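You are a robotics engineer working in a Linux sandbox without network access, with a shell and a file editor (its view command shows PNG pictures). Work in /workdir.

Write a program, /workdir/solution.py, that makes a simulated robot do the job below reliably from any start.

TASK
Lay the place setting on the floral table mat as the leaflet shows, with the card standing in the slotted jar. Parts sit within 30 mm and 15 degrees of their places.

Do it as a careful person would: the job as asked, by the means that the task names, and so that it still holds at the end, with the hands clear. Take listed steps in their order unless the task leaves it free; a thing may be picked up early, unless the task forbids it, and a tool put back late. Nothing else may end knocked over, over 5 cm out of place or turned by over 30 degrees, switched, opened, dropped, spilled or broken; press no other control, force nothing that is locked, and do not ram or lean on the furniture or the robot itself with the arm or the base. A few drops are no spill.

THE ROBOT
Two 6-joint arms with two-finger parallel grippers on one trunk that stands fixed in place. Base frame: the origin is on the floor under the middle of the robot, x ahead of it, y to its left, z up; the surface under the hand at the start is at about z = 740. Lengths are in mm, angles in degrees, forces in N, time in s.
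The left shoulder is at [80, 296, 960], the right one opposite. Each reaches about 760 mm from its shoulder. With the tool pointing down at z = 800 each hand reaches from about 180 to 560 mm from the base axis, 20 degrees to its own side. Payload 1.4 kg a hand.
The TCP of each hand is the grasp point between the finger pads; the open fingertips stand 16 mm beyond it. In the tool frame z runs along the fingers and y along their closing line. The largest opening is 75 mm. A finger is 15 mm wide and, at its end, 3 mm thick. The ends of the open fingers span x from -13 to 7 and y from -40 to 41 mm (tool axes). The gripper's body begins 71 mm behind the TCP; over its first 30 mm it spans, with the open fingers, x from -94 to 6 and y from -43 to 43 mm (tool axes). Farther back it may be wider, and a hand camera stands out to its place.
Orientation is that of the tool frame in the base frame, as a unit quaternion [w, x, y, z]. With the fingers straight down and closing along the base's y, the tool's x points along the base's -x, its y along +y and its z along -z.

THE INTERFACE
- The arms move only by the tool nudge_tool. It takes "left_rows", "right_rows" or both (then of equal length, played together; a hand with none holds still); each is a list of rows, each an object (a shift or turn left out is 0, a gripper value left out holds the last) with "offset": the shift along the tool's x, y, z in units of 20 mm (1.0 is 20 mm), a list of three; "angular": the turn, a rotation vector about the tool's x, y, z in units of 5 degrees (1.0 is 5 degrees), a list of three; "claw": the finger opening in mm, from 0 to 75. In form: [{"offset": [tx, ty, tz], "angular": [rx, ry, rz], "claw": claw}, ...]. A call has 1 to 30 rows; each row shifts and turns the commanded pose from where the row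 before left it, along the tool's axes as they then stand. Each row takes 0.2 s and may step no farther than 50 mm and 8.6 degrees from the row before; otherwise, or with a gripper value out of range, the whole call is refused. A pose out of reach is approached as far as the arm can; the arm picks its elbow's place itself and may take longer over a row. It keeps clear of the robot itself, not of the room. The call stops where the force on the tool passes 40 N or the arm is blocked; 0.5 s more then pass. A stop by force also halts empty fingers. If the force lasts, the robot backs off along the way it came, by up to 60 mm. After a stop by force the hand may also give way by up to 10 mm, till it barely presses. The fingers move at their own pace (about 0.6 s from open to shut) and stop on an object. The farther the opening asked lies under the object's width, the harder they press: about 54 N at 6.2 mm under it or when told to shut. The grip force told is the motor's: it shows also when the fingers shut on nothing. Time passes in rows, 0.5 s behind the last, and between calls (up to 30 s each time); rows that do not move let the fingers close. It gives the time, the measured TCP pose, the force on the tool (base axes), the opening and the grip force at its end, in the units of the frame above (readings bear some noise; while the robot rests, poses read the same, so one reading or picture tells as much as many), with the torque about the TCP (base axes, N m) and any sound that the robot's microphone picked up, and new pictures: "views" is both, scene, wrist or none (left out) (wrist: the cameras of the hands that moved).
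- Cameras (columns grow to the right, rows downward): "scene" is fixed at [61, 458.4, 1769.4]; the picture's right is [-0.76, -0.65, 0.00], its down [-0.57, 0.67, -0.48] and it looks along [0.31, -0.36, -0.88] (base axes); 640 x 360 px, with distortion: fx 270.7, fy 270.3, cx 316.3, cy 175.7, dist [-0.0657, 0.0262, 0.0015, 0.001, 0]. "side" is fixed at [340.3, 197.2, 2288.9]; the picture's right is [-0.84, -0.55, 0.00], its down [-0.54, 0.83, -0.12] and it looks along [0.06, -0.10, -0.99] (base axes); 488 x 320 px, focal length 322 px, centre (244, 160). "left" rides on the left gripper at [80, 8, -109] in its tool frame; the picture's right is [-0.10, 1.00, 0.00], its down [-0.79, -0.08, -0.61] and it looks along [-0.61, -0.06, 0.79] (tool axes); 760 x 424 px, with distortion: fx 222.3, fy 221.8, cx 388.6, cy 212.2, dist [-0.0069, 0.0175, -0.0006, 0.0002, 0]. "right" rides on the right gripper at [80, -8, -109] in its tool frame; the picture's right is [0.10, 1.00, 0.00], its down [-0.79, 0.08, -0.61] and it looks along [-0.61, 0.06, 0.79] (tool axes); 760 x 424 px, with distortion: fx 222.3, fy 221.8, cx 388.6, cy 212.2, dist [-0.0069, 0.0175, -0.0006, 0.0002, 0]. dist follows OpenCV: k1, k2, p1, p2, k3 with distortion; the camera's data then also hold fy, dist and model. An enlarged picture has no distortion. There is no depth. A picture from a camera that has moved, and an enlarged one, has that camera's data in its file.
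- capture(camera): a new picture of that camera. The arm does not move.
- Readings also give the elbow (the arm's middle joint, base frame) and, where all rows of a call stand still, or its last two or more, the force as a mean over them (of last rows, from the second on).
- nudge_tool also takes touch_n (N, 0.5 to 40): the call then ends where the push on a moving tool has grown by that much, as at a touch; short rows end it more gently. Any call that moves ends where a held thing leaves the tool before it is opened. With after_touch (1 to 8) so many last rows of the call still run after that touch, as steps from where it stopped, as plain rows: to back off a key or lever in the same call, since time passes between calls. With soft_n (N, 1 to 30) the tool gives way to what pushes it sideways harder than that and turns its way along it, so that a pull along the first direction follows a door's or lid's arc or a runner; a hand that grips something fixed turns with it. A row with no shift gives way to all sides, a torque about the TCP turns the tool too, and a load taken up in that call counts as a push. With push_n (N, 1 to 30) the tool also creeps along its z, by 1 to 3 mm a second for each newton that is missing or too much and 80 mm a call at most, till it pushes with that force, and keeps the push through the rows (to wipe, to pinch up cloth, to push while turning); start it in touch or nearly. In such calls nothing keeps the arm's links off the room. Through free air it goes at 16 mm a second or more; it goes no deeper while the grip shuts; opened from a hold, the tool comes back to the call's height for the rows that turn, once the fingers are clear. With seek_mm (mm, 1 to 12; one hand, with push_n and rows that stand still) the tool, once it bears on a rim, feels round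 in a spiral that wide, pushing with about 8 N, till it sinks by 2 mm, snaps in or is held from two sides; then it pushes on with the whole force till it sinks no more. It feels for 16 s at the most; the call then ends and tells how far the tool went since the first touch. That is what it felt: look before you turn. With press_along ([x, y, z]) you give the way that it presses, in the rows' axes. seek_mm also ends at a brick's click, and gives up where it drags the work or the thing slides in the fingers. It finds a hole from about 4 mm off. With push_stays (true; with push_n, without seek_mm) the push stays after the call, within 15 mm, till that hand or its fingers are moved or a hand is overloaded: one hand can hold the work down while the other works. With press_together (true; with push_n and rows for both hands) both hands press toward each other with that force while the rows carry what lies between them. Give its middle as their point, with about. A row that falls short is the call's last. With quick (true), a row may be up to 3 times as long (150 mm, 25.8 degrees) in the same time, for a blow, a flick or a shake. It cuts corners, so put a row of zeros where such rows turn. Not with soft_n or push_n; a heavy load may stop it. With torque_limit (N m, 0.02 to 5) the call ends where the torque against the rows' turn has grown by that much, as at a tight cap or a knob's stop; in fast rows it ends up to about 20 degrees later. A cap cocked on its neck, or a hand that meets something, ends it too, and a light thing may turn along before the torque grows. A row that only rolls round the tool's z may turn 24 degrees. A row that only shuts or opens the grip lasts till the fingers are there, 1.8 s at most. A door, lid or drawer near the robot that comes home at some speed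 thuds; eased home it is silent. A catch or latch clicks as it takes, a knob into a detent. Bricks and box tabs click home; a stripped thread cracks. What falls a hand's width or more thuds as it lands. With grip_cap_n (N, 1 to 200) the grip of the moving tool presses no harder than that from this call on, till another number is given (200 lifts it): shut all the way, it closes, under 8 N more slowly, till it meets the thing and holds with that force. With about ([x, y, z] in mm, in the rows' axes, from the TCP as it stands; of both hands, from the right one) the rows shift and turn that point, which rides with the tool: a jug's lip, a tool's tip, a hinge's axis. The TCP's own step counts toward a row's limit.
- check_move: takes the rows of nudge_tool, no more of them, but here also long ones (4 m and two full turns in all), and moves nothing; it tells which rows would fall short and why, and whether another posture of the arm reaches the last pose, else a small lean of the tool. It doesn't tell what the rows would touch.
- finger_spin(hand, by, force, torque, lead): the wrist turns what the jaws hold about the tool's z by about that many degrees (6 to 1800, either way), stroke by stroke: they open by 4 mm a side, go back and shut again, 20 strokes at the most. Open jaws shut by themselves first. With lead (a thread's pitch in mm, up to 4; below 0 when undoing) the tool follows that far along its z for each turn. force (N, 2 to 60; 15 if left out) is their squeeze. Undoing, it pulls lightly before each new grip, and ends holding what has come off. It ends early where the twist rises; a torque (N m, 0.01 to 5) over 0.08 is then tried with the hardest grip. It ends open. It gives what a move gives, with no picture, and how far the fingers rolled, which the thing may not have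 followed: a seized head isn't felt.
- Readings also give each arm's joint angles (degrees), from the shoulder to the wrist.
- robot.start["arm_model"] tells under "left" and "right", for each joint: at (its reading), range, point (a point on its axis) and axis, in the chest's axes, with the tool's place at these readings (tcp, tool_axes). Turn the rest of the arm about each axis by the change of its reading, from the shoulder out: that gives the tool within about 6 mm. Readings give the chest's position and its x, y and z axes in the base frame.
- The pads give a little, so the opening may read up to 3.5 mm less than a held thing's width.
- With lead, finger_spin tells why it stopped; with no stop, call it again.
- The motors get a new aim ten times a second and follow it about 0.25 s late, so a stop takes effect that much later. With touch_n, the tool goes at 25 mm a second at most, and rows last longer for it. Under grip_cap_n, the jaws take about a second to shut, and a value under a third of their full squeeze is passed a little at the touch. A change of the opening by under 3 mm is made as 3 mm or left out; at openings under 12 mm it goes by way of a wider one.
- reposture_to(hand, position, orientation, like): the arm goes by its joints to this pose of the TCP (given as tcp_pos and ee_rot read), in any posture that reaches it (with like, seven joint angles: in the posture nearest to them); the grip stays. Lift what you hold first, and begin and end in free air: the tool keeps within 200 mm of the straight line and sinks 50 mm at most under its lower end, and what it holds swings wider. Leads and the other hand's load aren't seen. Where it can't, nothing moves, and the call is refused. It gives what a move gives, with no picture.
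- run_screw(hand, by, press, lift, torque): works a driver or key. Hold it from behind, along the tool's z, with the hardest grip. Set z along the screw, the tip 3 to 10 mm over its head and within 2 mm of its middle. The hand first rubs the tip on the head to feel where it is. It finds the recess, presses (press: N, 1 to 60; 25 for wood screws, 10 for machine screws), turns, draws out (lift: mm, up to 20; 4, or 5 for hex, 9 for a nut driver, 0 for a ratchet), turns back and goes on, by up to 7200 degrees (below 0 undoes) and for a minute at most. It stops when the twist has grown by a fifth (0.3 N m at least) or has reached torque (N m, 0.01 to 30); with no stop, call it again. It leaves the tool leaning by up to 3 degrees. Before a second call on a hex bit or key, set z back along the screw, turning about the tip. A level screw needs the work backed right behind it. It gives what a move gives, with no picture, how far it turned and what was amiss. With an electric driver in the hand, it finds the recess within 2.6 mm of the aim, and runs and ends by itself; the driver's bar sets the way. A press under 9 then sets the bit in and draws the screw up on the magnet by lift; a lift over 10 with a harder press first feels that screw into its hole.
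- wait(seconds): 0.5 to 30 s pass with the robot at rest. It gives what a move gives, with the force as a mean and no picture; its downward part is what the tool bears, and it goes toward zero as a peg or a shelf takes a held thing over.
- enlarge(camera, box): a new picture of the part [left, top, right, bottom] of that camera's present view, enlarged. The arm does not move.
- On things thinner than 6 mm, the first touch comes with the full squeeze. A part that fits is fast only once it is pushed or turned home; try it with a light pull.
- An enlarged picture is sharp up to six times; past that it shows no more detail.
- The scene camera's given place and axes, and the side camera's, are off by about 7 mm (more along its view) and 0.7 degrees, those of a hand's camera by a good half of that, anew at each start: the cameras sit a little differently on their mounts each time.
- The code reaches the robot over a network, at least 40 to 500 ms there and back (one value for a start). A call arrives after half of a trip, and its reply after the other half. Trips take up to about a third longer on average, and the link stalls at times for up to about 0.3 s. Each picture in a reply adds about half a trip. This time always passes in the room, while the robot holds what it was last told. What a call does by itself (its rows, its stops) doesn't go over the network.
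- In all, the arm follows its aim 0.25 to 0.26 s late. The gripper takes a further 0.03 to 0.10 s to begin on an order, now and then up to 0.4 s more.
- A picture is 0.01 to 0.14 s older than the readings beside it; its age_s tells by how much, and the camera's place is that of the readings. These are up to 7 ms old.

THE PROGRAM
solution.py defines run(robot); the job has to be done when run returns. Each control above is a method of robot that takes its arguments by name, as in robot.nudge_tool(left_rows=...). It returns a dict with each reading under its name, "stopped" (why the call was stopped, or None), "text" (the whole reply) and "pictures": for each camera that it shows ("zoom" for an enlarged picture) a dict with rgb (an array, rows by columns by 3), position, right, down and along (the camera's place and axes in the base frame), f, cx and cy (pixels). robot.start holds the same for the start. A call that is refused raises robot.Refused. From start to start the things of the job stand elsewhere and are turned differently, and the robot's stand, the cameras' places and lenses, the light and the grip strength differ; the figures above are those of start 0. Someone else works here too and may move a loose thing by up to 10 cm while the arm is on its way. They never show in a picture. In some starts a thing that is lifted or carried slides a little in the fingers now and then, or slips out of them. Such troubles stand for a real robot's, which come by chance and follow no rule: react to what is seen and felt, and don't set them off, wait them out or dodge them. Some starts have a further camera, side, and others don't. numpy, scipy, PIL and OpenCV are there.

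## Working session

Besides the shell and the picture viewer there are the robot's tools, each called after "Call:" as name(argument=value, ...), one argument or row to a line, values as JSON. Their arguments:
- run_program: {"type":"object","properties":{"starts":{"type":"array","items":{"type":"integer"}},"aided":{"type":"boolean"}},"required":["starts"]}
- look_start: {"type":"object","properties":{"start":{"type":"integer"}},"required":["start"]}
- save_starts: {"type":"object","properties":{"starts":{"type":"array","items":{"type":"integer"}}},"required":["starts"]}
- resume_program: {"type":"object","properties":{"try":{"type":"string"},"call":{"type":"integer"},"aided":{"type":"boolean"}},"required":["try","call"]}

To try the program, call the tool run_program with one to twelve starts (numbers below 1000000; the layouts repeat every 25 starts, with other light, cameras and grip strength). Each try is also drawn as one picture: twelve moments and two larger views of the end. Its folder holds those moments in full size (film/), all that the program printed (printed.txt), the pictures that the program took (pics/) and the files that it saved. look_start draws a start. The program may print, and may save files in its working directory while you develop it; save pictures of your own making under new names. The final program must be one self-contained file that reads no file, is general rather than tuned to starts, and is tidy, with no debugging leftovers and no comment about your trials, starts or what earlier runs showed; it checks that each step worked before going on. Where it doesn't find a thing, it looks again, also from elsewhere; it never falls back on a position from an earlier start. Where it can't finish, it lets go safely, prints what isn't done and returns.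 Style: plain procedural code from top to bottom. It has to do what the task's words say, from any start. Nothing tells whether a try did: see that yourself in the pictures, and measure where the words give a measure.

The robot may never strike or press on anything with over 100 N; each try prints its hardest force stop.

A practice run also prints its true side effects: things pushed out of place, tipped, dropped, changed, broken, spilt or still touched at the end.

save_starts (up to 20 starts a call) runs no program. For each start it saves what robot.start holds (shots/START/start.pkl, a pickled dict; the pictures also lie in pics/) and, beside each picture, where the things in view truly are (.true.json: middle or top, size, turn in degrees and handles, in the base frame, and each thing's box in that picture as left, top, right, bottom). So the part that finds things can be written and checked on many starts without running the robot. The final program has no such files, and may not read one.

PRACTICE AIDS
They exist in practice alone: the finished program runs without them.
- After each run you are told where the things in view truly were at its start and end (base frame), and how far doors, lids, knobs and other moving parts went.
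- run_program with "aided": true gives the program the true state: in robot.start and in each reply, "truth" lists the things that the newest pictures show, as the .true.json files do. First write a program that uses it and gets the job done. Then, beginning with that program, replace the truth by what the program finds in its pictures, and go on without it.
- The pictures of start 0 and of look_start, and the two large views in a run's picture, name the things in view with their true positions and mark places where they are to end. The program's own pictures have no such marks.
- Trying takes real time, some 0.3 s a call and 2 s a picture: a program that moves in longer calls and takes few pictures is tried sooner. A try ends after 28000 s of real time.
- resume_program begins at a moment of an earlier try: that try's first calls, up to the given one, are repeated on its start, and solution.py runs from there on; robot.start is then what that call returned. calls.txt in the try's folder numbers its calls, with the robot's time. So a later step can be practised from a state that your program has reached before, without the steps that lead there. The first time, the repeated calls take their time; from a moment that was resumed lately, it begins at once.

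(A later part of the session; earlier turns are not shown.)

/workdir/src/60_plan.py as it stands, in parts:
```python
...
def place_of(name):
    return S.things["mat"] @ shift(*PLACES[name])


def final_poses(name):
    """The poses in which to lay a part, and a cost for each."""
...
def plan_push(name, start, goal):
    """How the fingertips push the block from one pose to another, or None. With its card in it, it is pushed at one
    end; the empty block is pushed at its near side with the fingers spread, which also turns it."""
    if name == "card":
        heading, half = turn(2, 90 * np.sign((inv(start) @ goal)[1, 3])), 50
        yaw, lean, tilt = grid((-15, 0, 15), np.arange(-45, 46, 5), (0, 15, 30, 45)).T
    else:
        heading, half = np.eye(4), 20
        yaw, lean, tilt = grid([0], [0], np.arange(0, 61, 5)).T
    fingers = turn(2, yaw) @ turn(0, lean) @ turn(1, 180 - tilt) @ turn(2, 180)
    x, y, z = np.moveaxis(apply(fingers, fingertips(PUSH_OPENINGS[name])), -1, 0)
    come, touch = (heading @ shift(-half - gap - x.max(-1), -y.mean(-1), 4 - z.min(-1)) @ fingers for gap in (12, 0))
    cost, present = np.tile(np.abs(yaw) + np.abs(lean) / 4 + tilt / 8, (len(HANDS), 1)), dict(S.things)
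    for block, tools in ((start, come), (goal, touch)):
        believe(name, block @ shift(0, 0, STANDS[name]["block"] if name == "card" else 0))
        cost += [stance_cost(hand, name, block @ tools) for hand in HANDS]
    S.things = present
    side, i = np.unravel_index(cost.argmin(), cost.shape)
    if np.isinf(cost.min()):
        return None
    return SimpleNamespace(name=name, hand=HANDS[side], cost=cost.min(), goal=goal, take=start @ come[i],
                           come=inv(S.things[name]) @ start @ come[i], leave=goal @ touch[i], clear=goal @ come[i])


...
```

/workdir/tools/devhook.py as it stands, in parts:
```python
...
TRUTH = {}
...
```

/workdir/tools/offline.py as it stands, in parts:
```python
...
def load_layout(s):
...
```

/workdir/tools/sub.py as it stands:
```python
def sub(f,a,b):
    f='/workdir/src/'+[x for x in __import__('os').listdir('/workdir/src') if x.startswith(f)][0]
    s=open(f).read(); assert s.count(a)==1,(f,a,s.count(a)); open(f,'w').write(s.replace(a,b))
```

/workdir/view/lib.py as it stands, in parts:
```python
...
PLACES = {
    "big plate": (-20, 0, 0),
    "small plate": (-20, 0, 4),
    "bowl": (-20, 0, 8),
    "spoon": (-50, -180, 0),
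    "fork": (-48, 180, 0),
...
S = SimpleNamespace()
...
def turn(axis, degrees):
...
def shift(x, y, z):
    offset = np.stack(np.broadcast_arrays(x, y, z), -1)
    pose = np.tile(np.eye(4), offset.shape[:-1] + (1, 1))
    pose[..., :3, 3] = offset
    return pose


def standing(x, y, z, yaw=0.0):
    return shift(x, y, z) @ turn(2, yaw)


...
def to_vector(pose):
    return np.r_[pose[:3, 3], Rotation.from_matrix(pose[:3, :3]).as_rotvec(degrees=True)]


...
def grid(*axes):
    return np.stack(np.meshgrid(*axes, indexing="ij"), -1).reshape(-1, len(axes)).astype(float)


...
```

```bash
cd /workdir && cat src/50_see.py; cat /tmp/d5.py; cat tools/main_card.py tools/main_full.py; cat tools/devhook.py; cat build.sh
```

```text
# ---------------------------------------------------------------- finding things in pictures

KINDS = ("yellow", "gold", "blue", "green", "pale", "edge", "dark")
# The headings, and the heights above the table, at which a thing is searched for.
TURNS = {"mat": range(-15, 16, 3), "leaflet": range(-15, 16, 3), "rest": range(-90, 90, 6), "jar": range(-90, 90, 15),
         "card": range(-90, 90, 8), "fork": range(0, 360, 5), "spoon": range(0, 360, 5)}
HEIGHTS = {"big plate": (30, 3), "small plate": (30, 5), "fork": (2, 16), "spoon": (2, 16), "card": (7,)}


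def ramp(value, low, high):
    return np.clip((value - low) / (high - low), 0, 1)


def tints(rgb):
    """Red against green and green against blue."""
    return -np.diff(np.log(rgb + 8), axis=-1)


def learn_wood(views):
    """The tint of the bare table in these views, against which all colours are judged."""
    points = apply(S.things["table"], grid(np.arange(-200, 460, 15), np.arange(-600, 601, 15), [0]))
    seen = []
    for view in views:
        pixels = project(view, points)
        seen.append(tints(sample(view.rgb, pixels[None])[0, in_mask(view.free, pixels)]))
    seen = np.vstack(seen)
    return np.median(seen[seen.sum(1) > np.percentile(seen.sum(1), 80) - 0.2], axis=0)


def kind_maps(view):
    """For each pixel, how much it is of each of the KINDS, from 0 to 1."""
    if not hasattr(view, "maps"):
        per_mm = view.lens["f"] / max(1.15 * (view.pose[2, 3] - TABLE - 15), 100)
        blur = max(0.6 * per_mm, 0.7)
        rgb = cv2.GaussianBlur(view.rgb, (0, 0), blur)
        red, warm = np.moveaxis(tints(rgb) - S.wood[view.hand], -1, 0)
        yellow = np.minimum(warm - 1.3 * red, 1.5 * warm)
        blue, green = ramp(-warm, 0.48, 0.6), ramp(np.minimum(-red - 0.1, warm - 1.3 * red - 0.1), 0.1, 0.22)
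        level = np.log(rgb + 20)
        slope = np.sqrt(sum(cv2.Sobel(level, -1, *axis) ** 2 for axis in ((1, 0), (0, 1))).max(-1)) / 8 * blur
        size = 2 * int(4 * per_mm + 1) + 1
        valley = cv2.morphologyEx(level[..., 0], cv2.MORPH_BLACKHAT, np.ones((size, size)))
        pale = ramp(-red - warm, 0.15, 0.4) * (1 - blue) * (1 - green)
        view.maps = np.stack([ramp(yellow, 0.06, 0.16), ramp(yellow, 0.26, 0.4), blue, green, pale,
                              slope ** 2 / (slope ** 2 + 0.035 ** 2), ramp(valley, 0.15, 0.7)], -1).astype(np.float32)
    return view.maps


def rings(*radii_and_heights):
    return np.vstack([ring(radius, height, 24) @ turn(2, 7 * radius)[:3, :3] for radius, height in radii_and_heights])


def pattern(*zones):
    """Points of a thing with the kind of pixel that is expected there (weight over 0) or not expected (under 0)."""
    points = np.vstack([points for _, _, points in zones])
    kinds = np.concatenate([[KINDS.index(kind)] * len(points) for kind, _, points in zones])
    weights = np.concatenate([[weight / len(points)] * len(points) for _, weight, points in zones])
    return SimpleNamespace(points=points, kinds=kinds, weights=weights / weights[weights > 0].sum())


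def cutlery_pattern(head_x, head_half_width):
    x, y = np.random.default_rng(0).uniform((-104, -27), (104, 27), (1500, 2)).T
    half = np.interp(x, (-101, -100, 9, 12, *head_x), (-9, 6.5, 6.5, 2.5, *head_half_width))
    points, beyond, head = np.c_[x, y, np.full(len(x), 6.5)], np.abs(y) - half, x > 30
    return pattern(("yellow", 1, points[(beyond < 0) & ~head]), ("yellow", -1, points[(beyond > 0) & (beyond < 7) & ~head]),
                   ("yellow", 0.6, points[(beyond < 0) & (beyond > -6) & head]), ("gold", 0.2, points[(beyond < 0) & head]),
                   ("yellow", -0.8, points[(beyond > 0) & (beyond < 7) & head]))


def card_frame(*margins):
    """Points at these distances outside the card's outline, in its plane."""
    sides = grid([0], np.outer((-1, 1), 40 + np.array(margins)).ravel(), np.arange(15, 55, 4))
    return np.vstack([sides, grid([0], np.arange(-38, 39, 4), 55 + np.array(margins))])


PATTERNS = {
    "mat": pattern(("pale", 1, np.vstack([mat_border(MAT_HALF - inset)[0][::2] for inset in (3, 16)])),
                   ("pale", -1, np.vstack([mat_border(MAT_HALF + outset)[0][::2] for outset in (3, 10)]))),
    "leaflet": pattern(
        ("pale", 1, grid([0], np.arange(-200, 201, 20), (4, 10, 30)) @ turn(1, -LEAFLET_LEAN)[:3, :3]),
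        ("pale", 1, grid([0], (-206, -198, 198, 206), np.arange(10, 200, 20)) @ turn(1, -LEAFLET_LEAN)[:3, :3]),
        ("pale", -1, grid((-4, -10, -18), np.arange(-200, 201, 20), [0])),
        ("pale", -1, grid([0], (-222, -214, 214, 222), np.arange(0, 100, 10)) @ turn(1, -LEAFLET_LEAN)[:3, :3])),
    "big plate": pattern(("blue", 1, rings((108, 11), (110, 12), (113, 13), (126, 17), (128, 18), (129, 18.5))),
                         ("blue", -1, rings((95, 6), (103, 9), (105, 10), (132, 20), (134, 20), (140, 20)))),
    "small plate": pattern(("pale", 1, rings((90, 14), (98, 18), (102, 19), (103, 20))),
                           ("pale", -1, rings((106, 20), (108, 20), (112, 20))),
                           ("edge", 1, rings((80, 10), (90, 14), (96, 17), (101, 19), (103, 20), (104, 20))),
                           ("edge", -0.7, rings((108, 20), (110, 20), (114, 20)))),
    "bowl": pattern(("pale", 1, rings((30, 67), (55, 67), (62, 67), (64, 67))), ("pale", -0.7, rings((68, 67), (70, 67), (75, 67))),
                    ("edge", 1, rings((65.5, 67), (66, 67), (66.5, 67))), ("edge", -1.3, rings((45, 67), (56, 67), (60, 67), (62, 67)))),
    "glass": pattern(("green", 1, rings((15, 100), (26, 100), (29, 100), (10, 60), (20, 20))),
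                     ("green", -1, rings((32, 100), (34, 100), (39, 100))),
                     ("edge", 0.5, rings((30, 100), (31, 100))), ("edge", -0.5, rings((24, 100), (36, 100)))),
    "rest": pattern(("blue", 1, grid(np.arange(-47, 48, 15.6), (-82, -70, 70, 82), [18])),
                    ("blue", 1, grid((-47, -38, 0, 38, 47), np.arange(-60, 61, 20), [8])),
                    ("blue", -1, grid(np.arange(-45, 46, 15), (-96, -89, 89, 96), [12])),
                    ("blue", -1, grid((-61, -54, 54, 61), np.arange(-75, 76, 25), [8]))),
    "jar": pattern(("pale", 1, rings((8, 43), (14, 43), (19, 33))), ("pale", -0.6, rings((28, 28), (33, 28))),
                   ("edge", 1, rings((15.3, 43), (18, 38), (21, 31))), ("edge", -0.7, rings((31, 28), (35, 28))),
                   ("edge", -0.7, grid((-10, -8, -6, 6, 8, 10), (-6, -3, 0, 3, 6), [43])),
                   ("dark", 1, grid((-0.6, 0, 0.6), np.arange(-14, 15, 2), [41]))),
    "card": pattern(("pale", 1, card_frame(-1.5, -4, -9, -18)), ("pale", -0.7, card_frame(1.5, 4, 9)),
                    ("pale", -0.6, grid(np.arange(-16, 17, 8), (-47, 47), [13])), ("blue", -1, card_frame(2, 7)),
                    ("edge", 0.6, card_frame(0, -5)), ("edge", -0.6, card_frame(6, 10))),
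    "slotted card": pattern(("dark", 1, card_frame(-4)), ("edge", 0.6, card_frame(-4)),
                            ("edge", 0.6, grid([0], np.arange(-20, 21, 4), (34, 37, 40))),
                            ("edge", -1.2, grid([0], np.arange(-30, 31, 5), (19, 22, 25))),
                            ("edge", -0.6, grid([0], (-30, -27, 27, 30), np.arange(28, 44, 4)))),
    "spoon": cutlery_pattern((32, 35, 41, 51, 64, 77, 87, 93, 96, 97), (2.5, 8.5, 14, 18.3, 20, 18.3, 14, 8.5, 0, -9)),
    "fork": cutlery_pattern((29, 38, 50, 73, 96, 97), (2.5, 8, 13, 11.5, 10, -9)),
}


def trust(name, view, points, faces):
    """How much a view tells about points of a thing: nothing where they are hidden, more where they show large
    and from above. The card tells little when it is not seen from one of the directions that it may face."""
    distance = norm(view.pose[:3, 3] - points, axis=-1)
    rays = (view.pose[:3, 3] - points) / distance[:, None]
    seen = in_mask(view.free, project(view, points))
    seen[seen] = ~hidden(view.pose[:3, 3], points[seen], screens(name))
    facing = 0.2 + np.minimum(8 * ((rays @ faces) ** 2).mean(-1), 3) if name == "card" else 1
    return seen * facing * np.minimum(view.lens["f"] / distance, 2) * np.clip(rays[:, 2], 0, 0.85) ** 3


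def kinds_at(view, points, kinds):
    maps = kind_maps(view)
    u, v = np.moveaxis(np.rint(project(view, points)).astype(int), -1, 0)
    return maps[np.clip(v, 0, len(maps) - 1), np.clip(u, 0, maps.shape[1] - 1), kinds]


def screens(name):
    """The things that may hide a thing."""
    return all_but(name, "rest", "walls", "unseen", *CUTLERY, *SUPPORTS, *STANDS.get(name, ()))


def fit(name, pose, views, reach, rounds=12, in_depth=False):
    """The pose near the given one at which a thing's pattern fits the views best, its score and the share seen."""
    slotted = name == "card" and pose[2, 3] > TABLE + 20
    shape, in_depth = PATTERNS["slotted card" if slotted else name], in_depth or slotted
    shares = np.array([trust(name, view, apply(pose, shape.points), pose[:3, :1]) for view in views])
    shares /= np.maximum(shares.sum(0), 0.1)
    used = [(view, share * shape.weights) for view, share in zip(views, shares) if share.mean() > 0.03]
    seen = (np.abs(shape.weights) @ sum(shares)) / np.abs(shape.weights).sum()
    spread = reach * np.array([1, 1, 1.7 * in_depth, (name in TURNS) * 60 / bounds(name)[1][:2].max(), 1.3 * in_depth])
    middle, scatter = np.zeros(5), np.eye(5)
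    random = np.random.default_rng(0)
    for _ in range(rounds):
        tried = np.vstack([middle, random.multivariate_normal(middle, scatter, 120)])
        x, y, z, yaw, pitch = (tried * spread).T
        poses = shift(x, y, z) @ pose @ turn(2, yaw) @ turn(1, pitch)
        scores = sum((kinds_at(view, apply(poses, shape.points), shape.kinds) @ weights for view, weights in used), np.zeros(121))
        best = tried[np.argsort(0.004 * (tried ** 2).sum(1) - scores)[:20]]
        middle, scatter = best.mean(0), 0.35 * scatter + 0.65 * np.cov(best.T)
    return SimpleNamespace(pose=poses[0], score=scores[0] / max(seen, 0.6), seen=seen)


def guesses(name, views, centre, reach, heights):
    """The most promising poses of a thing on the table within reach of a centre."""
    step = 4.0
    shape = PATTERNS[name]
    low, high = (apply(S.things["table"], [bounds("table")[side]])[0, :2] for side in (0, 1))
    xs, ys = (np.arange(max(c - reach, a + 20), min(c + reach, b - 20), step) for c, a, b in zip(centre, low, high))
    pad = int(norm(shape.points[:, :2], axis=1).max() / step) + 2
    wide = [axis[0] + step * np.arange(-pad, len(axis) + pad) for axis in (xs, ys)]
    coarse = grid(wide[0][::4], wide[1][::4], [TABLE + heights[0] + shape.points[:, 2].mean()])
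    shares = [trust(name, view, coarse, np.eye(3)[:, :2]).reshape(len(wide[0][::4]), -1) for view in views]
    total = np.maximum(sum(shares), 0.1)
    used = [(view, np.kron(share / total, np.ones((4, 4)))[:len(wide[0]), :len(wide[1])])
            for view, share in zip(views, shares) if share.any()]
    blind = 0.5 * (1 - sum((share for _, share in used), np.zeros((len(wide[0]), len(wide[1]))))).astype(np.float32)
    layers, found = {}, []
    kept = np.random.default_rng(0).choice(len(shape.points), 150, p=np.abs(shape.weights) / np.abs(shape.weights).sum())
    for height in heights:
        for yaw in TURNS.get(name, [0]):
            score = np.zeros((len(xs), len(ys)), np.float32)
            for (x, y, z), kind, weight in zip(apply(turn(2, yaw), shape.points[kept]), shape.kinds[kept], shape.weights[kept]):
                z = TABLE + 6 * round((height + z) / 6)
                if z not in layers:
                    points = grid(*wide, [z]).reshape(len(wide[0]), -1, 3)
                    layers[z] = np.zeros((len(KINDS),) + points.shape[:2], np.float32)
                    for view, share in used:
                        layers[z][:, share > 0] += kinds_at(view, points[share > 0], slice(None)).T * share[share > 0]
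                i, j = pad + round(x / step), pad + round(y / step)
                window = np.s_[i:i + len(xs), j:j + len(ys)]
                score += layers[z][kind][window] if weight > 0 else -layers[z][kind][window] - blind[window]
            for i, j in np.argwhere((score == cv2.dilate(score, np.ones((11, 11)))) & (score > max(0.7 * score.max(), 0))):
                found.append((score[i, j], xs[i], ys[j], TABLE + height, yaw))
    best = []
    for _, x, y, z, yaw in sorted(found, reverse=True):
        if len(best) < 12 and all(np.hypot(x - a, y - b) > 25 or abs(wrap(yaw - c)) > 25 for a, b, _, c in best):
            best.append((x, y, z, yaw))
    return [standing(*spot) for spot in best]


def put_on_support(name, pose):
    """The pose with the height of what the thing stands on there."""
    height = ground(pose[:3, 3]) if name != "mat" else MAT_TOP
    for stand, rise in STANDS.get(name, {}).items():
        if stand in S.things and apart(pose, S.things[stand]) < bounds(stand)[1][0]:
            height = max(height, S.things[stand][2, 3] + rise)
    return standing(*pose[:2, 3], height, yaw_of(pose))


def resting(pose):
    """The pose that a piece of cutlery takes there, on the two highest supports before and behind its middle."""
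    along = np.arange(-94.0, 85, 6)
    level = standing(*pose[:2, 3], TABLE, yaw_of(pose))
    columns = apply(level, grid(along, (-3, 3), np.arange(30))).reshape(len(along), -1, 3)
    supports = [name for name in ("mat", "rest", "block", *PLATES) if name in S.things]
    tops = np.where(room_distance(columns, supports) < 0.5, columns[..., 2], TABLE).max(1) - TABLE
    back, front = along < 0, along > 0
    slopes = (tops[front] - tops[back, None]) / (along[front] - along[back, None])
    heights = tops[back, None] - slopes * along[back, None]
    return level @ shift(0, 0, heights.max()) @ turn(1, -np.degrees(np.arctan(slopes.flat[heights.argmax()])))


def refit(name, pose, views):
    """A fine fit. Cutlery gets the height at which it must rest, unless it clearly lies higher."""
    found = free = fit(name, pose, views, 2, 10, name in CUTLERY)
    if name in CUTLERY:
        for reach in (4, 2):
            found = fit(name, resting(found.pose), views, reach, 6)
        found.pose = resting(found.pose)
    return free if (free.pose - found.pose)[2, 3] > 22 and free.score > found.score else found


def occupied(name, pose):
    """Whether another known thing is where the middle of this one would be."""
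    if name in CUTLERY:
        other = S.things.get(CUTLERY[name == "spoon"])
        return other is not None and (np.abs(apply(inv(other) @ pose, grid((-50, 50), [0], [0]))[:, :2]) < (130, 6)).all()
    stack = next((stack for stack in STACKS if name in stack), ())
    others = all_but(name, "walls", "unseen", *SUPPORTS, *CUTLERY, *stack)
    column = apply(pose, grid([0], [0], np.arange(1, bounds(name)[1][2], 3)))
    return name not in ("mat", "leaflet") and room_distance(column, others).min() < 0


def search(name, views, centre, reach):
    """The fits of a thing within reach of a centre, the best first."""
    poses = guesses(name, views, centre, reach, HEIGHTS.get(name, (4,)))
    poses = [pose if name in CUTLERY or name == "card" or pose[2, 3] > TABLE + 20 else put_on_support(name, pose) for pose in poses]
    poses = [pose for pose in poses if not occupied(name, pose)][:5]
    if name in S.things and norm(S.things[name][:2, 3] - centre) < reach:
        poses.append(S.things[name])
    fits = sorted((fit(name, pose, views, 4, 6, name in CUTLERY) for pose in poses), key=lambda found: -found.score)
    distinct = [found for i, found in enumerate(fits) if all(apart(found.pose, other.pose) > 20 for other in fits[:i])]
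    return [refit(name, found.pose, views) for found in distinct[:3] if found.score > 0.15]


exec(open('/workdir/tools/offline.py').read())
for s in map(int,sys.argv[1:]):
  for e3 in (0,-3,-6.5):
    load_layout(s); S.error['left'][3]=e3
    if 'leaflet' not in TRUTH: S.things['leaflet']=shift(0,-40,0)@S.things['leaflet']
    for n in PLACES:
        if n!='card': S.things[n]=place_of(n)
    t=time.time(); m=plan_move('card',*final_poses('card'),1)
    if m:
        E=m.lift[0]@inv(m.hold); lean=np.degrees(np.arccos(E[2,2])); B=inv(S.things['block'])@m.block
        print(s,e3,describe(m)[12:],'exit',to_vector(B)[[0,1,5]].round(),lean.round(),round(time.time()-t),flush=True)
    else: print(s,e3,None)
@guarded
def run(robot):
    global set_fingers
    dev_start(robot); things_from_truth(); watch()
    S.wood["left"] = S.wood["right"] = learn_wood(sweep("left", table_points("left"), 2))
    _set = set_fingers
    def set_fingers(hand, opening, **k):
        r = _set(hand, opening, **k)
        if S.tag2: peek("card", note=f"fingers {opening}"); peek("block")
        return r
    S.tag2 = False
    for name in ("jar", "card"):
        S.tag2 = name == "card"
        try: lay(name)
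        except Unfinished as e: log(e)
    park("left"); peek("card"); peek("block")
_run, _wake, _calibrate_arms = run, wake, calibrate_arms
@guarded
def run(robot):
    global wake, calibrate_arms
    dev_start(robot); watch()
    wake = calibrate_arms = lambda *a: None
    _run(robot)
    log("cpu", time.process_time())
# ================================================================ development harness
import pickle, time, traceback
np.set_printoptions(suppress=True, linewidth=200, precision=1)
_LOG = open("log.txt", "w")
def log(*a): print(*a, file=_LOG, flush=True)
TRUE_NAMES = {"blue-rimmed plate": "big plate", "small lattice plate": "small plate", "blue floral bowl": "bowl", "bamboo fork": "fork",
    "bamboo spoon": "spoon", "green glass": "glass", "slotted jar": "jar", "green-edged card": "card", "floral table mat": "mat",
    "card block": "block", "cutlery rest": "rest", "place setting leaflet": "leaflet"}
TRUTH = {}
VIEWS = []
def note_truth(r):
    for t in r.get("truth", []) or []:
        n = TRUE_NAMES.get(t["name"]) or (("big riser" if t["size"][0] > 120 else "small riser") if t["name"] == "plate riser" else t["name"])
        TRUTH[n] = t
def truth_pose(n, t=None):
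    t = t or TRUTH[n]; c = t["centre"]
    if n == "mat": return standing(c[0], c[1], MAT_TOP, t["yaw"] + 90)
    P = standing(c[0], c[1], c[2] - t["size"][2] / 2, t["yaw"] + 90)
    if n == "leaflet": P = P @ shift(-96.5, 0, 0)
    if n in ("fork", "spoon") and t["tilt"]:
        P = standing(c[0], c[1], c[2], t["yaw"] + 90) @ turn(1, -t["tilt"]) @ shift(0, 0, -6.5)
    return P
def gauge(): return S.things["mat"] @ inv(truth_pose("mat"))
def truth_here(n): return gauge() @ truth_pose(n)
class Spy:
    def __init__(s, robot): s.r = robot; s.start = robot.start; s.Refused = robot.Refused; s.n = 0; note_truth(robot.start)
    def __getattr__(s, name):
        def call(**k):
            r = getattr(s.r, name)(**k); s.n += 1; note_truth(r)
            if name == "nudge_tool":
                h = "left" if "left_rows" in k else "right"
                extra = [l for l in r["text"].split("\n") if not l.startswith(("clock", "left_", "right_", "chest", "left joints", "right joints", "stops so far", "hardest press", "stopped in"))]
                old = S.reading; S.reading = r; q = read_joints(h); S.reading = old
                T = true_tool(h, q); miss = T[:3, 3] - true_tool(h, S.aim[h])[:3, 3]
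                log(f"#{s.n} t{r['clock']:.0f} {h[0]} n{len(k[h + '_rows'])}", T[:3, 3], "miss", miss, "q", q.round(0), "F", r[h + "_force"], "op", r[h + "_opening"], r[h + "_grip_force"],
                    {a: b for a, b in k.items() if "rows" not in a} or "", r["stopped"] or "", extra or "")
            elif name != "check_move": log(f"#{s.n} {name}", k)
            return r
        return call
_take_view = take_view
def take_view(*a, **k):
    v = _take_view(*a, **k); v.call = S.robot.n
    light = SimpleNamespace(hand=v.hand, lens={k: x for k, x in v.lens.items() if k not in ("rgb", "truth")}, joints=v.joints, shape=v.free.shape, free=np.packbits(v.free))
    VIEWS.append(dict(view=light, truth=dict(TRUTH), things=dict(S.things), call=S.robot.n, tag=getattr(S, "tag", None)))
    return v
def dump():
    out = []
    for d in VIEWS:
        v = d["view"]
        out.append(dict(d, view=dict(vars(v), pose=true_camera(v.hand, v.joints))))
    pickle.dump(dict(views=out, error=S.error, mount=S.mount, things=S.things, truth=TRUTH, wood=S.wood, gauge=getattr(S, 'gauge', None)), open("views.pkl", "wb"))

def start_key(robot):
    p = robot.start["pictures"]["left"]
    return f"{p['f']:.1f}_{p['cx']:.1f}_{p['cy']:.1f}_{robot.start['left_tcp_pos'][0]:.0f}_{robot.start['right_tcp_pos'][1]:.0f}"
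def dev_start(robot, cached=True):
    spy = Spy(robot); wake(spy); key = start_key(robot)
    if cached and key in CACHE:
        c = CACHE[key]; S.error = {h: np.array(c[h]) for h in HANDS}; S.things["mat"] = np.array(c["mat"])
        S.things["table"] = S.things["walls"] = S.things["unseen"] = shift(0, 0, TABLE - MAT_TOP) @ S.things["mat"]
    else:
        t = time.process_time(); views = calibrate_arms()
        log("calibration", time.process_time() - t, [np.median(np.abs(line_misses(v.pose, S.things["mat"], *v.line))).round(2).item() for v in views])
        for h in HANDS: log(h, S.error[h].round(2))
        import json; json.dump({key: dict(left=S.error["left"].tolist(), right=S.error["right"].tolist(), mat=S.things["mat"].tolist())}, open("calib.json", "w"))
    S.gauge = S.things["mat"] @ inv(truth_pose("mat")); log("gauge", to_vector(S.gauge))
    VIEWS.clear()
def gauge(): return S.gauge
def things_from_truth():
    S.things.pop("unseen", None)
    for n in TRUTH:
        if n != "mat": S.things[n] = truth_here(n)
    m = S.things["mat"]
    if "leaflet" not in S.things: S.things["leaflet"] = m @ shift(230, 0, -5)
    for p, r in (("big plate", "big riser"), ("small plate", "small riser")): S.things.setdefault(r, shift(0, 0, -30) @ S.things[p])
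    S.things.setdefault("block", shift(0, 0, -7) @ S.things["card"])
def peek(name, cam="side", note=""):
    TRUTH.pop(name, None) if name != "mat" else None
    for c in (cam, "scene", S.working):
        try: S.robot.capture(camera=c)
        except Exception as e: continue
        if name in TRUTH: break
    t = TRUTH.get(name)
    log("   PEEK", note, name, t and (t["centre"], "yaw", t["yaw"], "tilt", t["tilt"], t["foot_top_z"]))
def describe(m):
    q = joints_for(m.hand, np.array([m.take, m.leave]))
    mis = to_vector(inv(m.hold) @ m.come)[3:]
    return f"{m.name:11s} {m.hand[0]} c{m.cost:4.0f} {'last' if m.last else 'via ' + str(to_vector(m.goal)[[0,1,5]].round())} q{q[0].round().astype(int)}->{q[1].round().astype(int)} mis{norm(mis):.0f} at{m.hold[:3,3].round()}"
def guarded(main):
    def run(robot):
        try: main(robot)
        except Exception: log(traceback.format_exc()); print(traceback.format_exc()[-600:])
        dump()
    return run

def versus(name, pose):
    if name not in TRUTH or not hasattr(S, "gauge"): return to_vector(pose)[[0, 1, 2, 5]]
    T = truth_here(name); d = (pose - T)[:3, 3]
    return f"{to_vector(pose)[[0, 1, 2, 5]].round().astype(int)} err{d.round().astype(int)}" + (f" yaw{wrap(yaw_of(pose) - yaw_of(T), 360 if name in CUTLERY else 180):.0f}" if name in TURNS else "") + (f" tilt{TRUTH[name]['tilt']}" if TRUTH[name]["tilt"] else "")
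def watch():
    g = globals()
    def wrap_(fname, after, tag=None):
        f = g[fname]
        def w(*a, **k):
            old = getattr(S, "tag", None)
            if tag: S.tag = tag(*a)
            t = time.process_time()
            try: r = f(*a, **k)
            finally: S.tag = old
            text = after(r, *a)
            if text is not None: log(f"{fname} @{S.robot.n}", text, f"({time.process_time() - t:.0f}s)")
            return r
        g[fname] = w
    wrap_("sweep", lambda r, *a: None, lambda *a: "sweep")
    wrap_("look_at", lambda r, *a: None if r else "NO VIEW", lambda h, n, e: n)
    wrap_("search", lambda r, n, v, *a: f"{n} v{len(v)} " + (f"{r[0].score:.2f} seen{r[0].seen:.1f} {versus(n, r[0].pose)} next{[round(float(f.score), 2) for f in r[1:]]}" if r else "NONE"))
    wrap_("glance", lambda r, n, p, *a: f"{n} " + (f"{r.score:.2f} seen{r.seen:.1f} moved{(r.pose - p)[:2, 3].round()} {versus(n, r.pose)}" if r else "none"), lambda n, *a: "glance " + n)
    wrap_("plan_move", lambda r, n, *a: describe(r) + f" out{r.draw_out:.0f}" if r else n + " NONE")
    for f in ("come_to", "carry", "set_down"): wrap_(f, lambda r, *a: None if r else "FAILED")
    wrap_("take", lambda r, m: f"{m.name} {r} width {opening_now(m.hand)}")
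    wrap_("slot_card", lambda r, m: r, lambda m: "slot")
    wrap_("push_block", lambda r, m: f"{m.hand} c{m.cost:.0f} goal {to_vector(m.goal)[[0, 1, 5]].round()} dir {m.come[:3, 2].round(1)}")
    wrap_("make_room", lambda r, n, *a: f"{n} {r}")
    wrap_("set_aside", lambda r, n, *a: f"{n} {r}")
    wrap_("out_of_place", lambda r: r)
    wrap_("lay", lambda r, n: f"{n} DONE off {to_vector(inv(place_of(n)) @ S.things[n])[[0, 1, 2, 5]].round()}")
#!/bin/bash
# build.sh [dev main]: join the sources into solution.py, optionally with the development harness
cd /workdir
cat src/*.py > solution.py
if [ -n "$1" ]; then
python3 - >> solution.py <<'PY'
import glob, json, os
c = {}
for f in sorted(glob.glob('runs/*/calib.json'), key=os.path.getmtime): c.update(json.load(open(f)))
print("CACHE =", c)
PY
cat tools/devhook.py "$@" >> solution.py; fi
python3 -c "import ast;ast.parse(open('solution.py').read())"
```

```bash
cd /workdir && cat tools/offline.py; cat > /tmp/d6.py <<'EOF'
exec(open('/workdir/tools/offline.py').read())
for s in map(int,sys.argv[1:]):
    load_layout(s); S.error['left'][3]=-3
    if 'leaflet' not in TRUTH: S.things['leaflet']=shift(0,-40,0)@S.things['leaflet']
    for n in PLACES:
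        if n!='card': S.things[n]=place_of(n)
    home=S.things['block']; print(s,'home',to_vector(home).round(), 'mat', to_vector(S.things['mat']).round(), 'rest', to_vector(S.things['rest']).round())
    S.things['card']=final_poses('card')[0][0]
    for x,yaw in ((0,0),(-30,0),(-60,0),(-90,0),(-30,-30),(-60,-30),(-60,30)):
        b=home@standing(x,0,0,yaw)
        t=time.time(); m=plan_push('block',b,home); 
        print('  ',x,yaw,m and (m.hand,round(m.cost)),round(time.time()-t,2))
EOF
python3 /tmp/d6.py 1 6 17 19 22 23 24
```

```text
"""Offline: load the sources and a layout's truth."""
import glob, json, pickle, sys, time, os
os.chdir('/workdir')
src = "".join(open(f).read() for f in sorted(glob.glob('src/*.py')))
open('view/lib.py','w').write(src)
exec(compile(src, 'view/lib.py', 'exec'))
hook = open('tools/devhook.py').read().replace('open("log.txt", "w")', 'sys.stdout')
exec(hook)
def layout_truth(s):
    TRUTH.clear()
    for f in glob.glob(f'shots/{s}/pics/*.true.json'):
        note_truth({"truth": json.load(open(f))['things']})
    for f in glob.glob(f'runs/*_start{s}/views.pkl'):
        for n, t in pickle.load(open(f, 'rb'))['truth'].items(): TRUTH.setdefault(n, t) if n in ('leaflet', 'rest') else None
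    return dict(TRUTH)
def load_layout(s):
    layout_truth(s)
    S.error = {h: ERROR_MEAN.copy() for h in HANDS}
    S.aim = {h: parked(h) for h in HANDS}; S.load = None; S.library = {h: posture_library(h) for h in HANDS}; S.shifted = []; S.block_home = None
    S.things = {n: truth_pose(n) for n in TRUTH}
    m = S.things["mat"]
    S.things["trunk"] = np.eye(4); S.things["table"] = S.things["walls"] = shift(0, 0, -5) @ m
    if "leaflet" not in S.things: S.things["leaflet"] = m @ shift(230, 0, -5)
    for p, r in (("big plate", "big riser"), ("small plate", "small riser")): S.things[r] = shift(0, 0, -30) @ S.things[p]
    if "block" not in S.things: S.things["block"] = shift(0, 0, -7) @ S.things["card"]
def last_run():
    return sorted(glob.glob('runs/*'), key=os.path.getmtime)[-1]
def load_views(d):
    """Views of a try, with their pictures."""
    D = pickle.load(open(d + '/views.pkl', 'rb')); out = []
    files = {}
    for f in sorted(glob.glob(d + '/pics/*.json')):
        if 'true' in f: continue
        j = json.load(open(f)); files.setdefault((tuple(np.round(j['position'], 1)), round(j['f'], 1), round(j['cx'], 1), round(j['cy'], 1)), []).append(f[:-5] + '.png')
    for e in D['views']:
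        v = SimpleNamespace(**e['view']); l = v.lens
        fs = files[(tuple(np.round(l['position'], 1)), round(l['f'], 1), round(l['cx'], 1), round(l['cy'], 1))]
        v.file = fs.pop(0) if len(fs) > 1 else fs[0]
        l['rgb'] = cv2.imread(v.file)[..., ::-1]; v.rgb = l['rgb'].astype(np.float32)
        v.free = np.unpackbits(v.free)[:v.shape[0] * v.shape[1]].reshape(v.shape); v.truth = e['truth']; v.things = e['things']; v.tag = e['tag']; v.call = e['call']
        out.append(v)
    S.error, S.mount, S.things, S.load = D['error'], D['mount'], D['things'], None
    return out, D
def draw(im, v, p, c=(0, 255, 0), closed=True):
    p = np.array(p, float); q = np.roll(p, -1, 0)
    pts = np.vstack([np.linspace(a, b, 12) for a, b in list(zip(p, q))[:None if closed else -1]])
    cv2.polylines(im, [(project(v, pts) * 16).astype(np.int32)], False, c, 1, cv2.LINE_AA, 4)
def montage(ims, cols, size=None, out='view/a.png'):
    ims = [cv2.resize(i, size or ims[0].shape[1::-1], interpolation=cv2.INTER_AREA) for i in ims]
    while len(ims) % cols: ims.append(np.zeros_like(ims[0]))
    cv2.imwrite(out, np.vstack([np.hstack(ims[i:i + cols]) for i in range(0, len(ims), cols)]))
def bgr(v): return np.ascontiguousarray(v.lens['rgb'][..., ::-1])
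def top_map(x0=380, x1=920, y0=0, y1=560, k=1.1, extra=()):
    im = np.full((int((x1 - x0) * k), int((y1 - y0) * k), 3), 255, np.uint8)
    px = lambda p: np.c_[(y1 - p[:, 1]) * k, (x1 - p[:, 0]) * k].astype(np.int32)
    for i, n in enumerate(S.things):
        if n in ('trunk', 'walls', 'unseen'): continue
        h = cv2.convexHull(px(apply(S.things[n], surface_points(n))))
        c = [int(v) for v in np.random.default_rng(i).integers(0, 200, 3)]
        cv2.polylines(im, [h], True, c, 1, cv2.LINE_AA); cv2.putText(im, n, tuple(int(v) for v in h[:, 0].mean(0)), 0, 0.4, c)
    for pts in extra:
        for p in px(pts): cv2.circle(im, tuple(int(v) for v in p), 1, (0, 0, 255), -1)
    return im
1 home [687. 182. 740.   0.   0. -21.] mat [416. -50. 745.   0.   0.   0.] rest [600. 418. 740.   0.   0.   2.]
   0 0 None 0.09
   -30 0 None 0.1
   -60 0 None 0.1
   -90 0 None 0.11
   -30 -30 None 0.07
   -60 -30 None 0.08
   -60 30 None 0.08
6 home [658. 340. 740.   0.   0.   5.] mat [366.  50. 745.   0.   0.   0.] rest [616. 515. 740.   0.   0.  16.]
   0 0 None 0.09
   -30 0 None 0.09
   -60 0 None 0.09
   -90 0 None 0.09
   -30 -30 None 0.09
   -60 -30 None 0.09
   -60 30 None 0.09
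17 home [710. 232. 740.   0.   0. -13.] mat [366.   0. 745.   0.   0.   0.] rest [539. 450. 740.   0.   0.  -1.]
   0 0 None 0.06
   -30 0 None 0.07
   -60 0 None 0.07
   -90 0 None 0.06
   -30 -30 None 0.07
   -60 -30 None 0.07
   -60 30 None 0.09
19 home [657. 286. 740.   0.   0.  -3.] mat [366.   0. 745.   0.   0.   0.] rest [571. 461. 740.   0.   0. -19.]
   0 0 None 0.07
   -30 0 None 0.07
   -60 0 None 0.08
   -90 0 None 0.07
   -30 -30 None 0.08
   -60 -30 None 0.08
   -60 30 None 0.08
22 home [675. 308. 740.   0.   0. -32.] mat [416. -50. 745.   0.   0.   0.] rest [542. 371. 740.   0.   0.  -4.]
   0 0 None 0.09
   -30 0 None 0.09
   -60 0 None 0.1
   -90 0 None 0.12
   -30 -30 None 0.1
   -60 -30 None 0.11
   -60 30 None 0.08
23 home [725. 185. 740.   0.   0.  -9.] mat [ 416. -100.  745.    0.    0.    0.] rest [633. 358. 740.   0.   0.   8.]
   0 0 None 0.09
   -30 0 None 0.07
   -60 0 None 0.07
   -90 0 None 0.06
   -30 -30 None 0.07
   -60 -30 None 0.08
   -60 30 None 0.06
24 home [695. 220. 740.   0.   0.  21.] mat [416. -50. 745.   0.   0.   0.] rest [595. 409. 740.   0.   0. -15.]
   0 0 None 0.09
   -30 0 None 0.09
   -60 0 None 0.08
   -90 0 None 0.08
   -30 -30 None 0.08
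   -60 -30 None 0.08
   -60 30 None 0.09
```

```bash
cd /workdir && cat tools/sub.py && python3 - <<'EOF'
exec(open('tools/sub.py').read())
sub('60', '''        heading, half = turn(2, 90 * np.sign((inv(start) @ goal)[1, 3])), 50
        yaw, lean, tilt = grid((-15, 0, 15), np.arange(-45, 46, 5), (0, 15, 30, 45)).T
    else:
        heading, half = np.eye(4), 20
        yaw, lean, tilt = grid([0], [0], np.arange(0, 61, 5)).T
    fingers = turn(2, yaw) @ turn(0, lean) @ turn(1, 180 - tilt) @ turn(2, 180)
''','''        heading, half = turn(2, 90 * np.sign((inv(start) @ goal)[1, 3])), 50
        yaw, lean, tilt, flip = grid((-15, 0, 15), np.arange(-45, 46, 5), (0, 15, 30, 45), [180]).T
    else:
        heading, half = np.eye(4), 20
        yaw, lean, tilt, flip = grid([0], (-8, 0, 8), np.arange(30, 61, 3), [0]).T
    fingers = turn(2, yaw) @ turn(0, lean) @ turn(1, 180 - tilt) @ turn(2, flip)
''')
EOF
python3 /tmp/d6.py 1 6 17 19 22 23 24
```

```text
def sub(f,a,b):
    f='/workdir/src/'+[x for x in __import__('os').listdir('/workdir/src') if x.startswith(f)][0]
    s=open(f).read(); assert s.count(a)==1,(f,a,s.count(a)); open(f,'w').write(s.replace(a,b))
1 home [687. 182. 740.   0.   0. -21.] mat [416. -50. 745.   0.   0.   0.] rest [600. 418. 740.   0.   0.   2.]
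   0 0 ('left', 5) 0.18
   -30 0 ('left', 5) 0.19
   -60 0 ('left', 5) 0.18
   -90 0 ('left', 5) 0.19
   -30 -30 ('left', 5) 0.17
   -60 -30 ('left', 5) 0.18
   -60 30 ('left', 32) 0.21
6 home [658. 340. 740.   0.   0.   5.] mat [366.  50. 745.   0.   0.   0.] rest [616. 515. 740.   0.   0.  16.]
   0 0 ('left', 6) 0.18
   -30 0 ('left', 6) 0.17
   -60 0 ('left', 6) 0.14
   -90 0 ('left', 7) 0.17
   -30 -30 ('left', 6) 0.16
   -60 -30 ('left', 6) 0.19
   -60 30 ('left', 11) 0.21
17 home [710. 232. 740.   0.   0. -13.] mat [366.   0. 745.   0.   0.   0.] rest [539. 450. 740.   0.   0.  -1.]
   0 0 ('left', 5) 0.16
   -30 0 ('left', 5) 0.15
   -60 0 ('left', 5) 0.16
   -90 0 ('left', 7) 0.19
   -30 -30 ('left', 7) 0.17
   -60 -30 ('left', 7) 0.12
   -60 30 None 0.15
19 home [657. 286. 740.   0.   0.  -3.] mat [366.   0. 745.   0.   0.   0.] rest [571. 461. 740.   0.   0. -19.]
   0 0 ('left', 4) 0.23
   -30 0 ('left', 4) 0.2
   -60 0 ('left', 4) 0.23
   -90 0 ('left', 4) 0.19
   -30 -30 ('left', 4) 0.18
   -60 -30 ('left', 6) 0.2
   -60 30 ('left', 5) 0.24
22 home [675. 308. 740.   0.   0. -32.] mat [416. -50. 745.   0.   0.   0.] rest [542. 371. 740.   0.   0.  -4.]
   0 0 ('left', 5) 0.17
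   -30 0 ('left', 19) 0.17
   -60 0 ('left', 22) 0.17
   -90 0 None 0.17
   -30 -30 ('left', 27) 0.11
   -60 -30 None 0.15
   -60 30 None 0.18
23 home [725. 185. 740.   0.   0.  -9.] mat [ 416. -100.  745.    0.    0.    0.] rest [633. 358. 740.   0.   0.   8.]
   0 0 ('left', 6) 0.15
   -30 0 ('left', 6) 0.17
   -60 0 ('left', 6) 0.12
   -90 0 ('left', 6) 0.17
   -30 -30 ('left', 8) 0.24
   -60 -30 ('left', 16) 0.13
   -60 30 ('left', 6) 0.15
24 home [695. 220. 740.   0.   0.  21.] mat [416. -50. 745.   0.   0.   0.] rest [595. 409. 740.   0.   0. -15.]
   0 0 None 0.17
   -30 0 None 0.17
   -60 0 None 0.17
   -90 0 None 0.17
   -30 -30 None 0.17
   -60 -30 None 0.19
   -60 30 None 0.16
```

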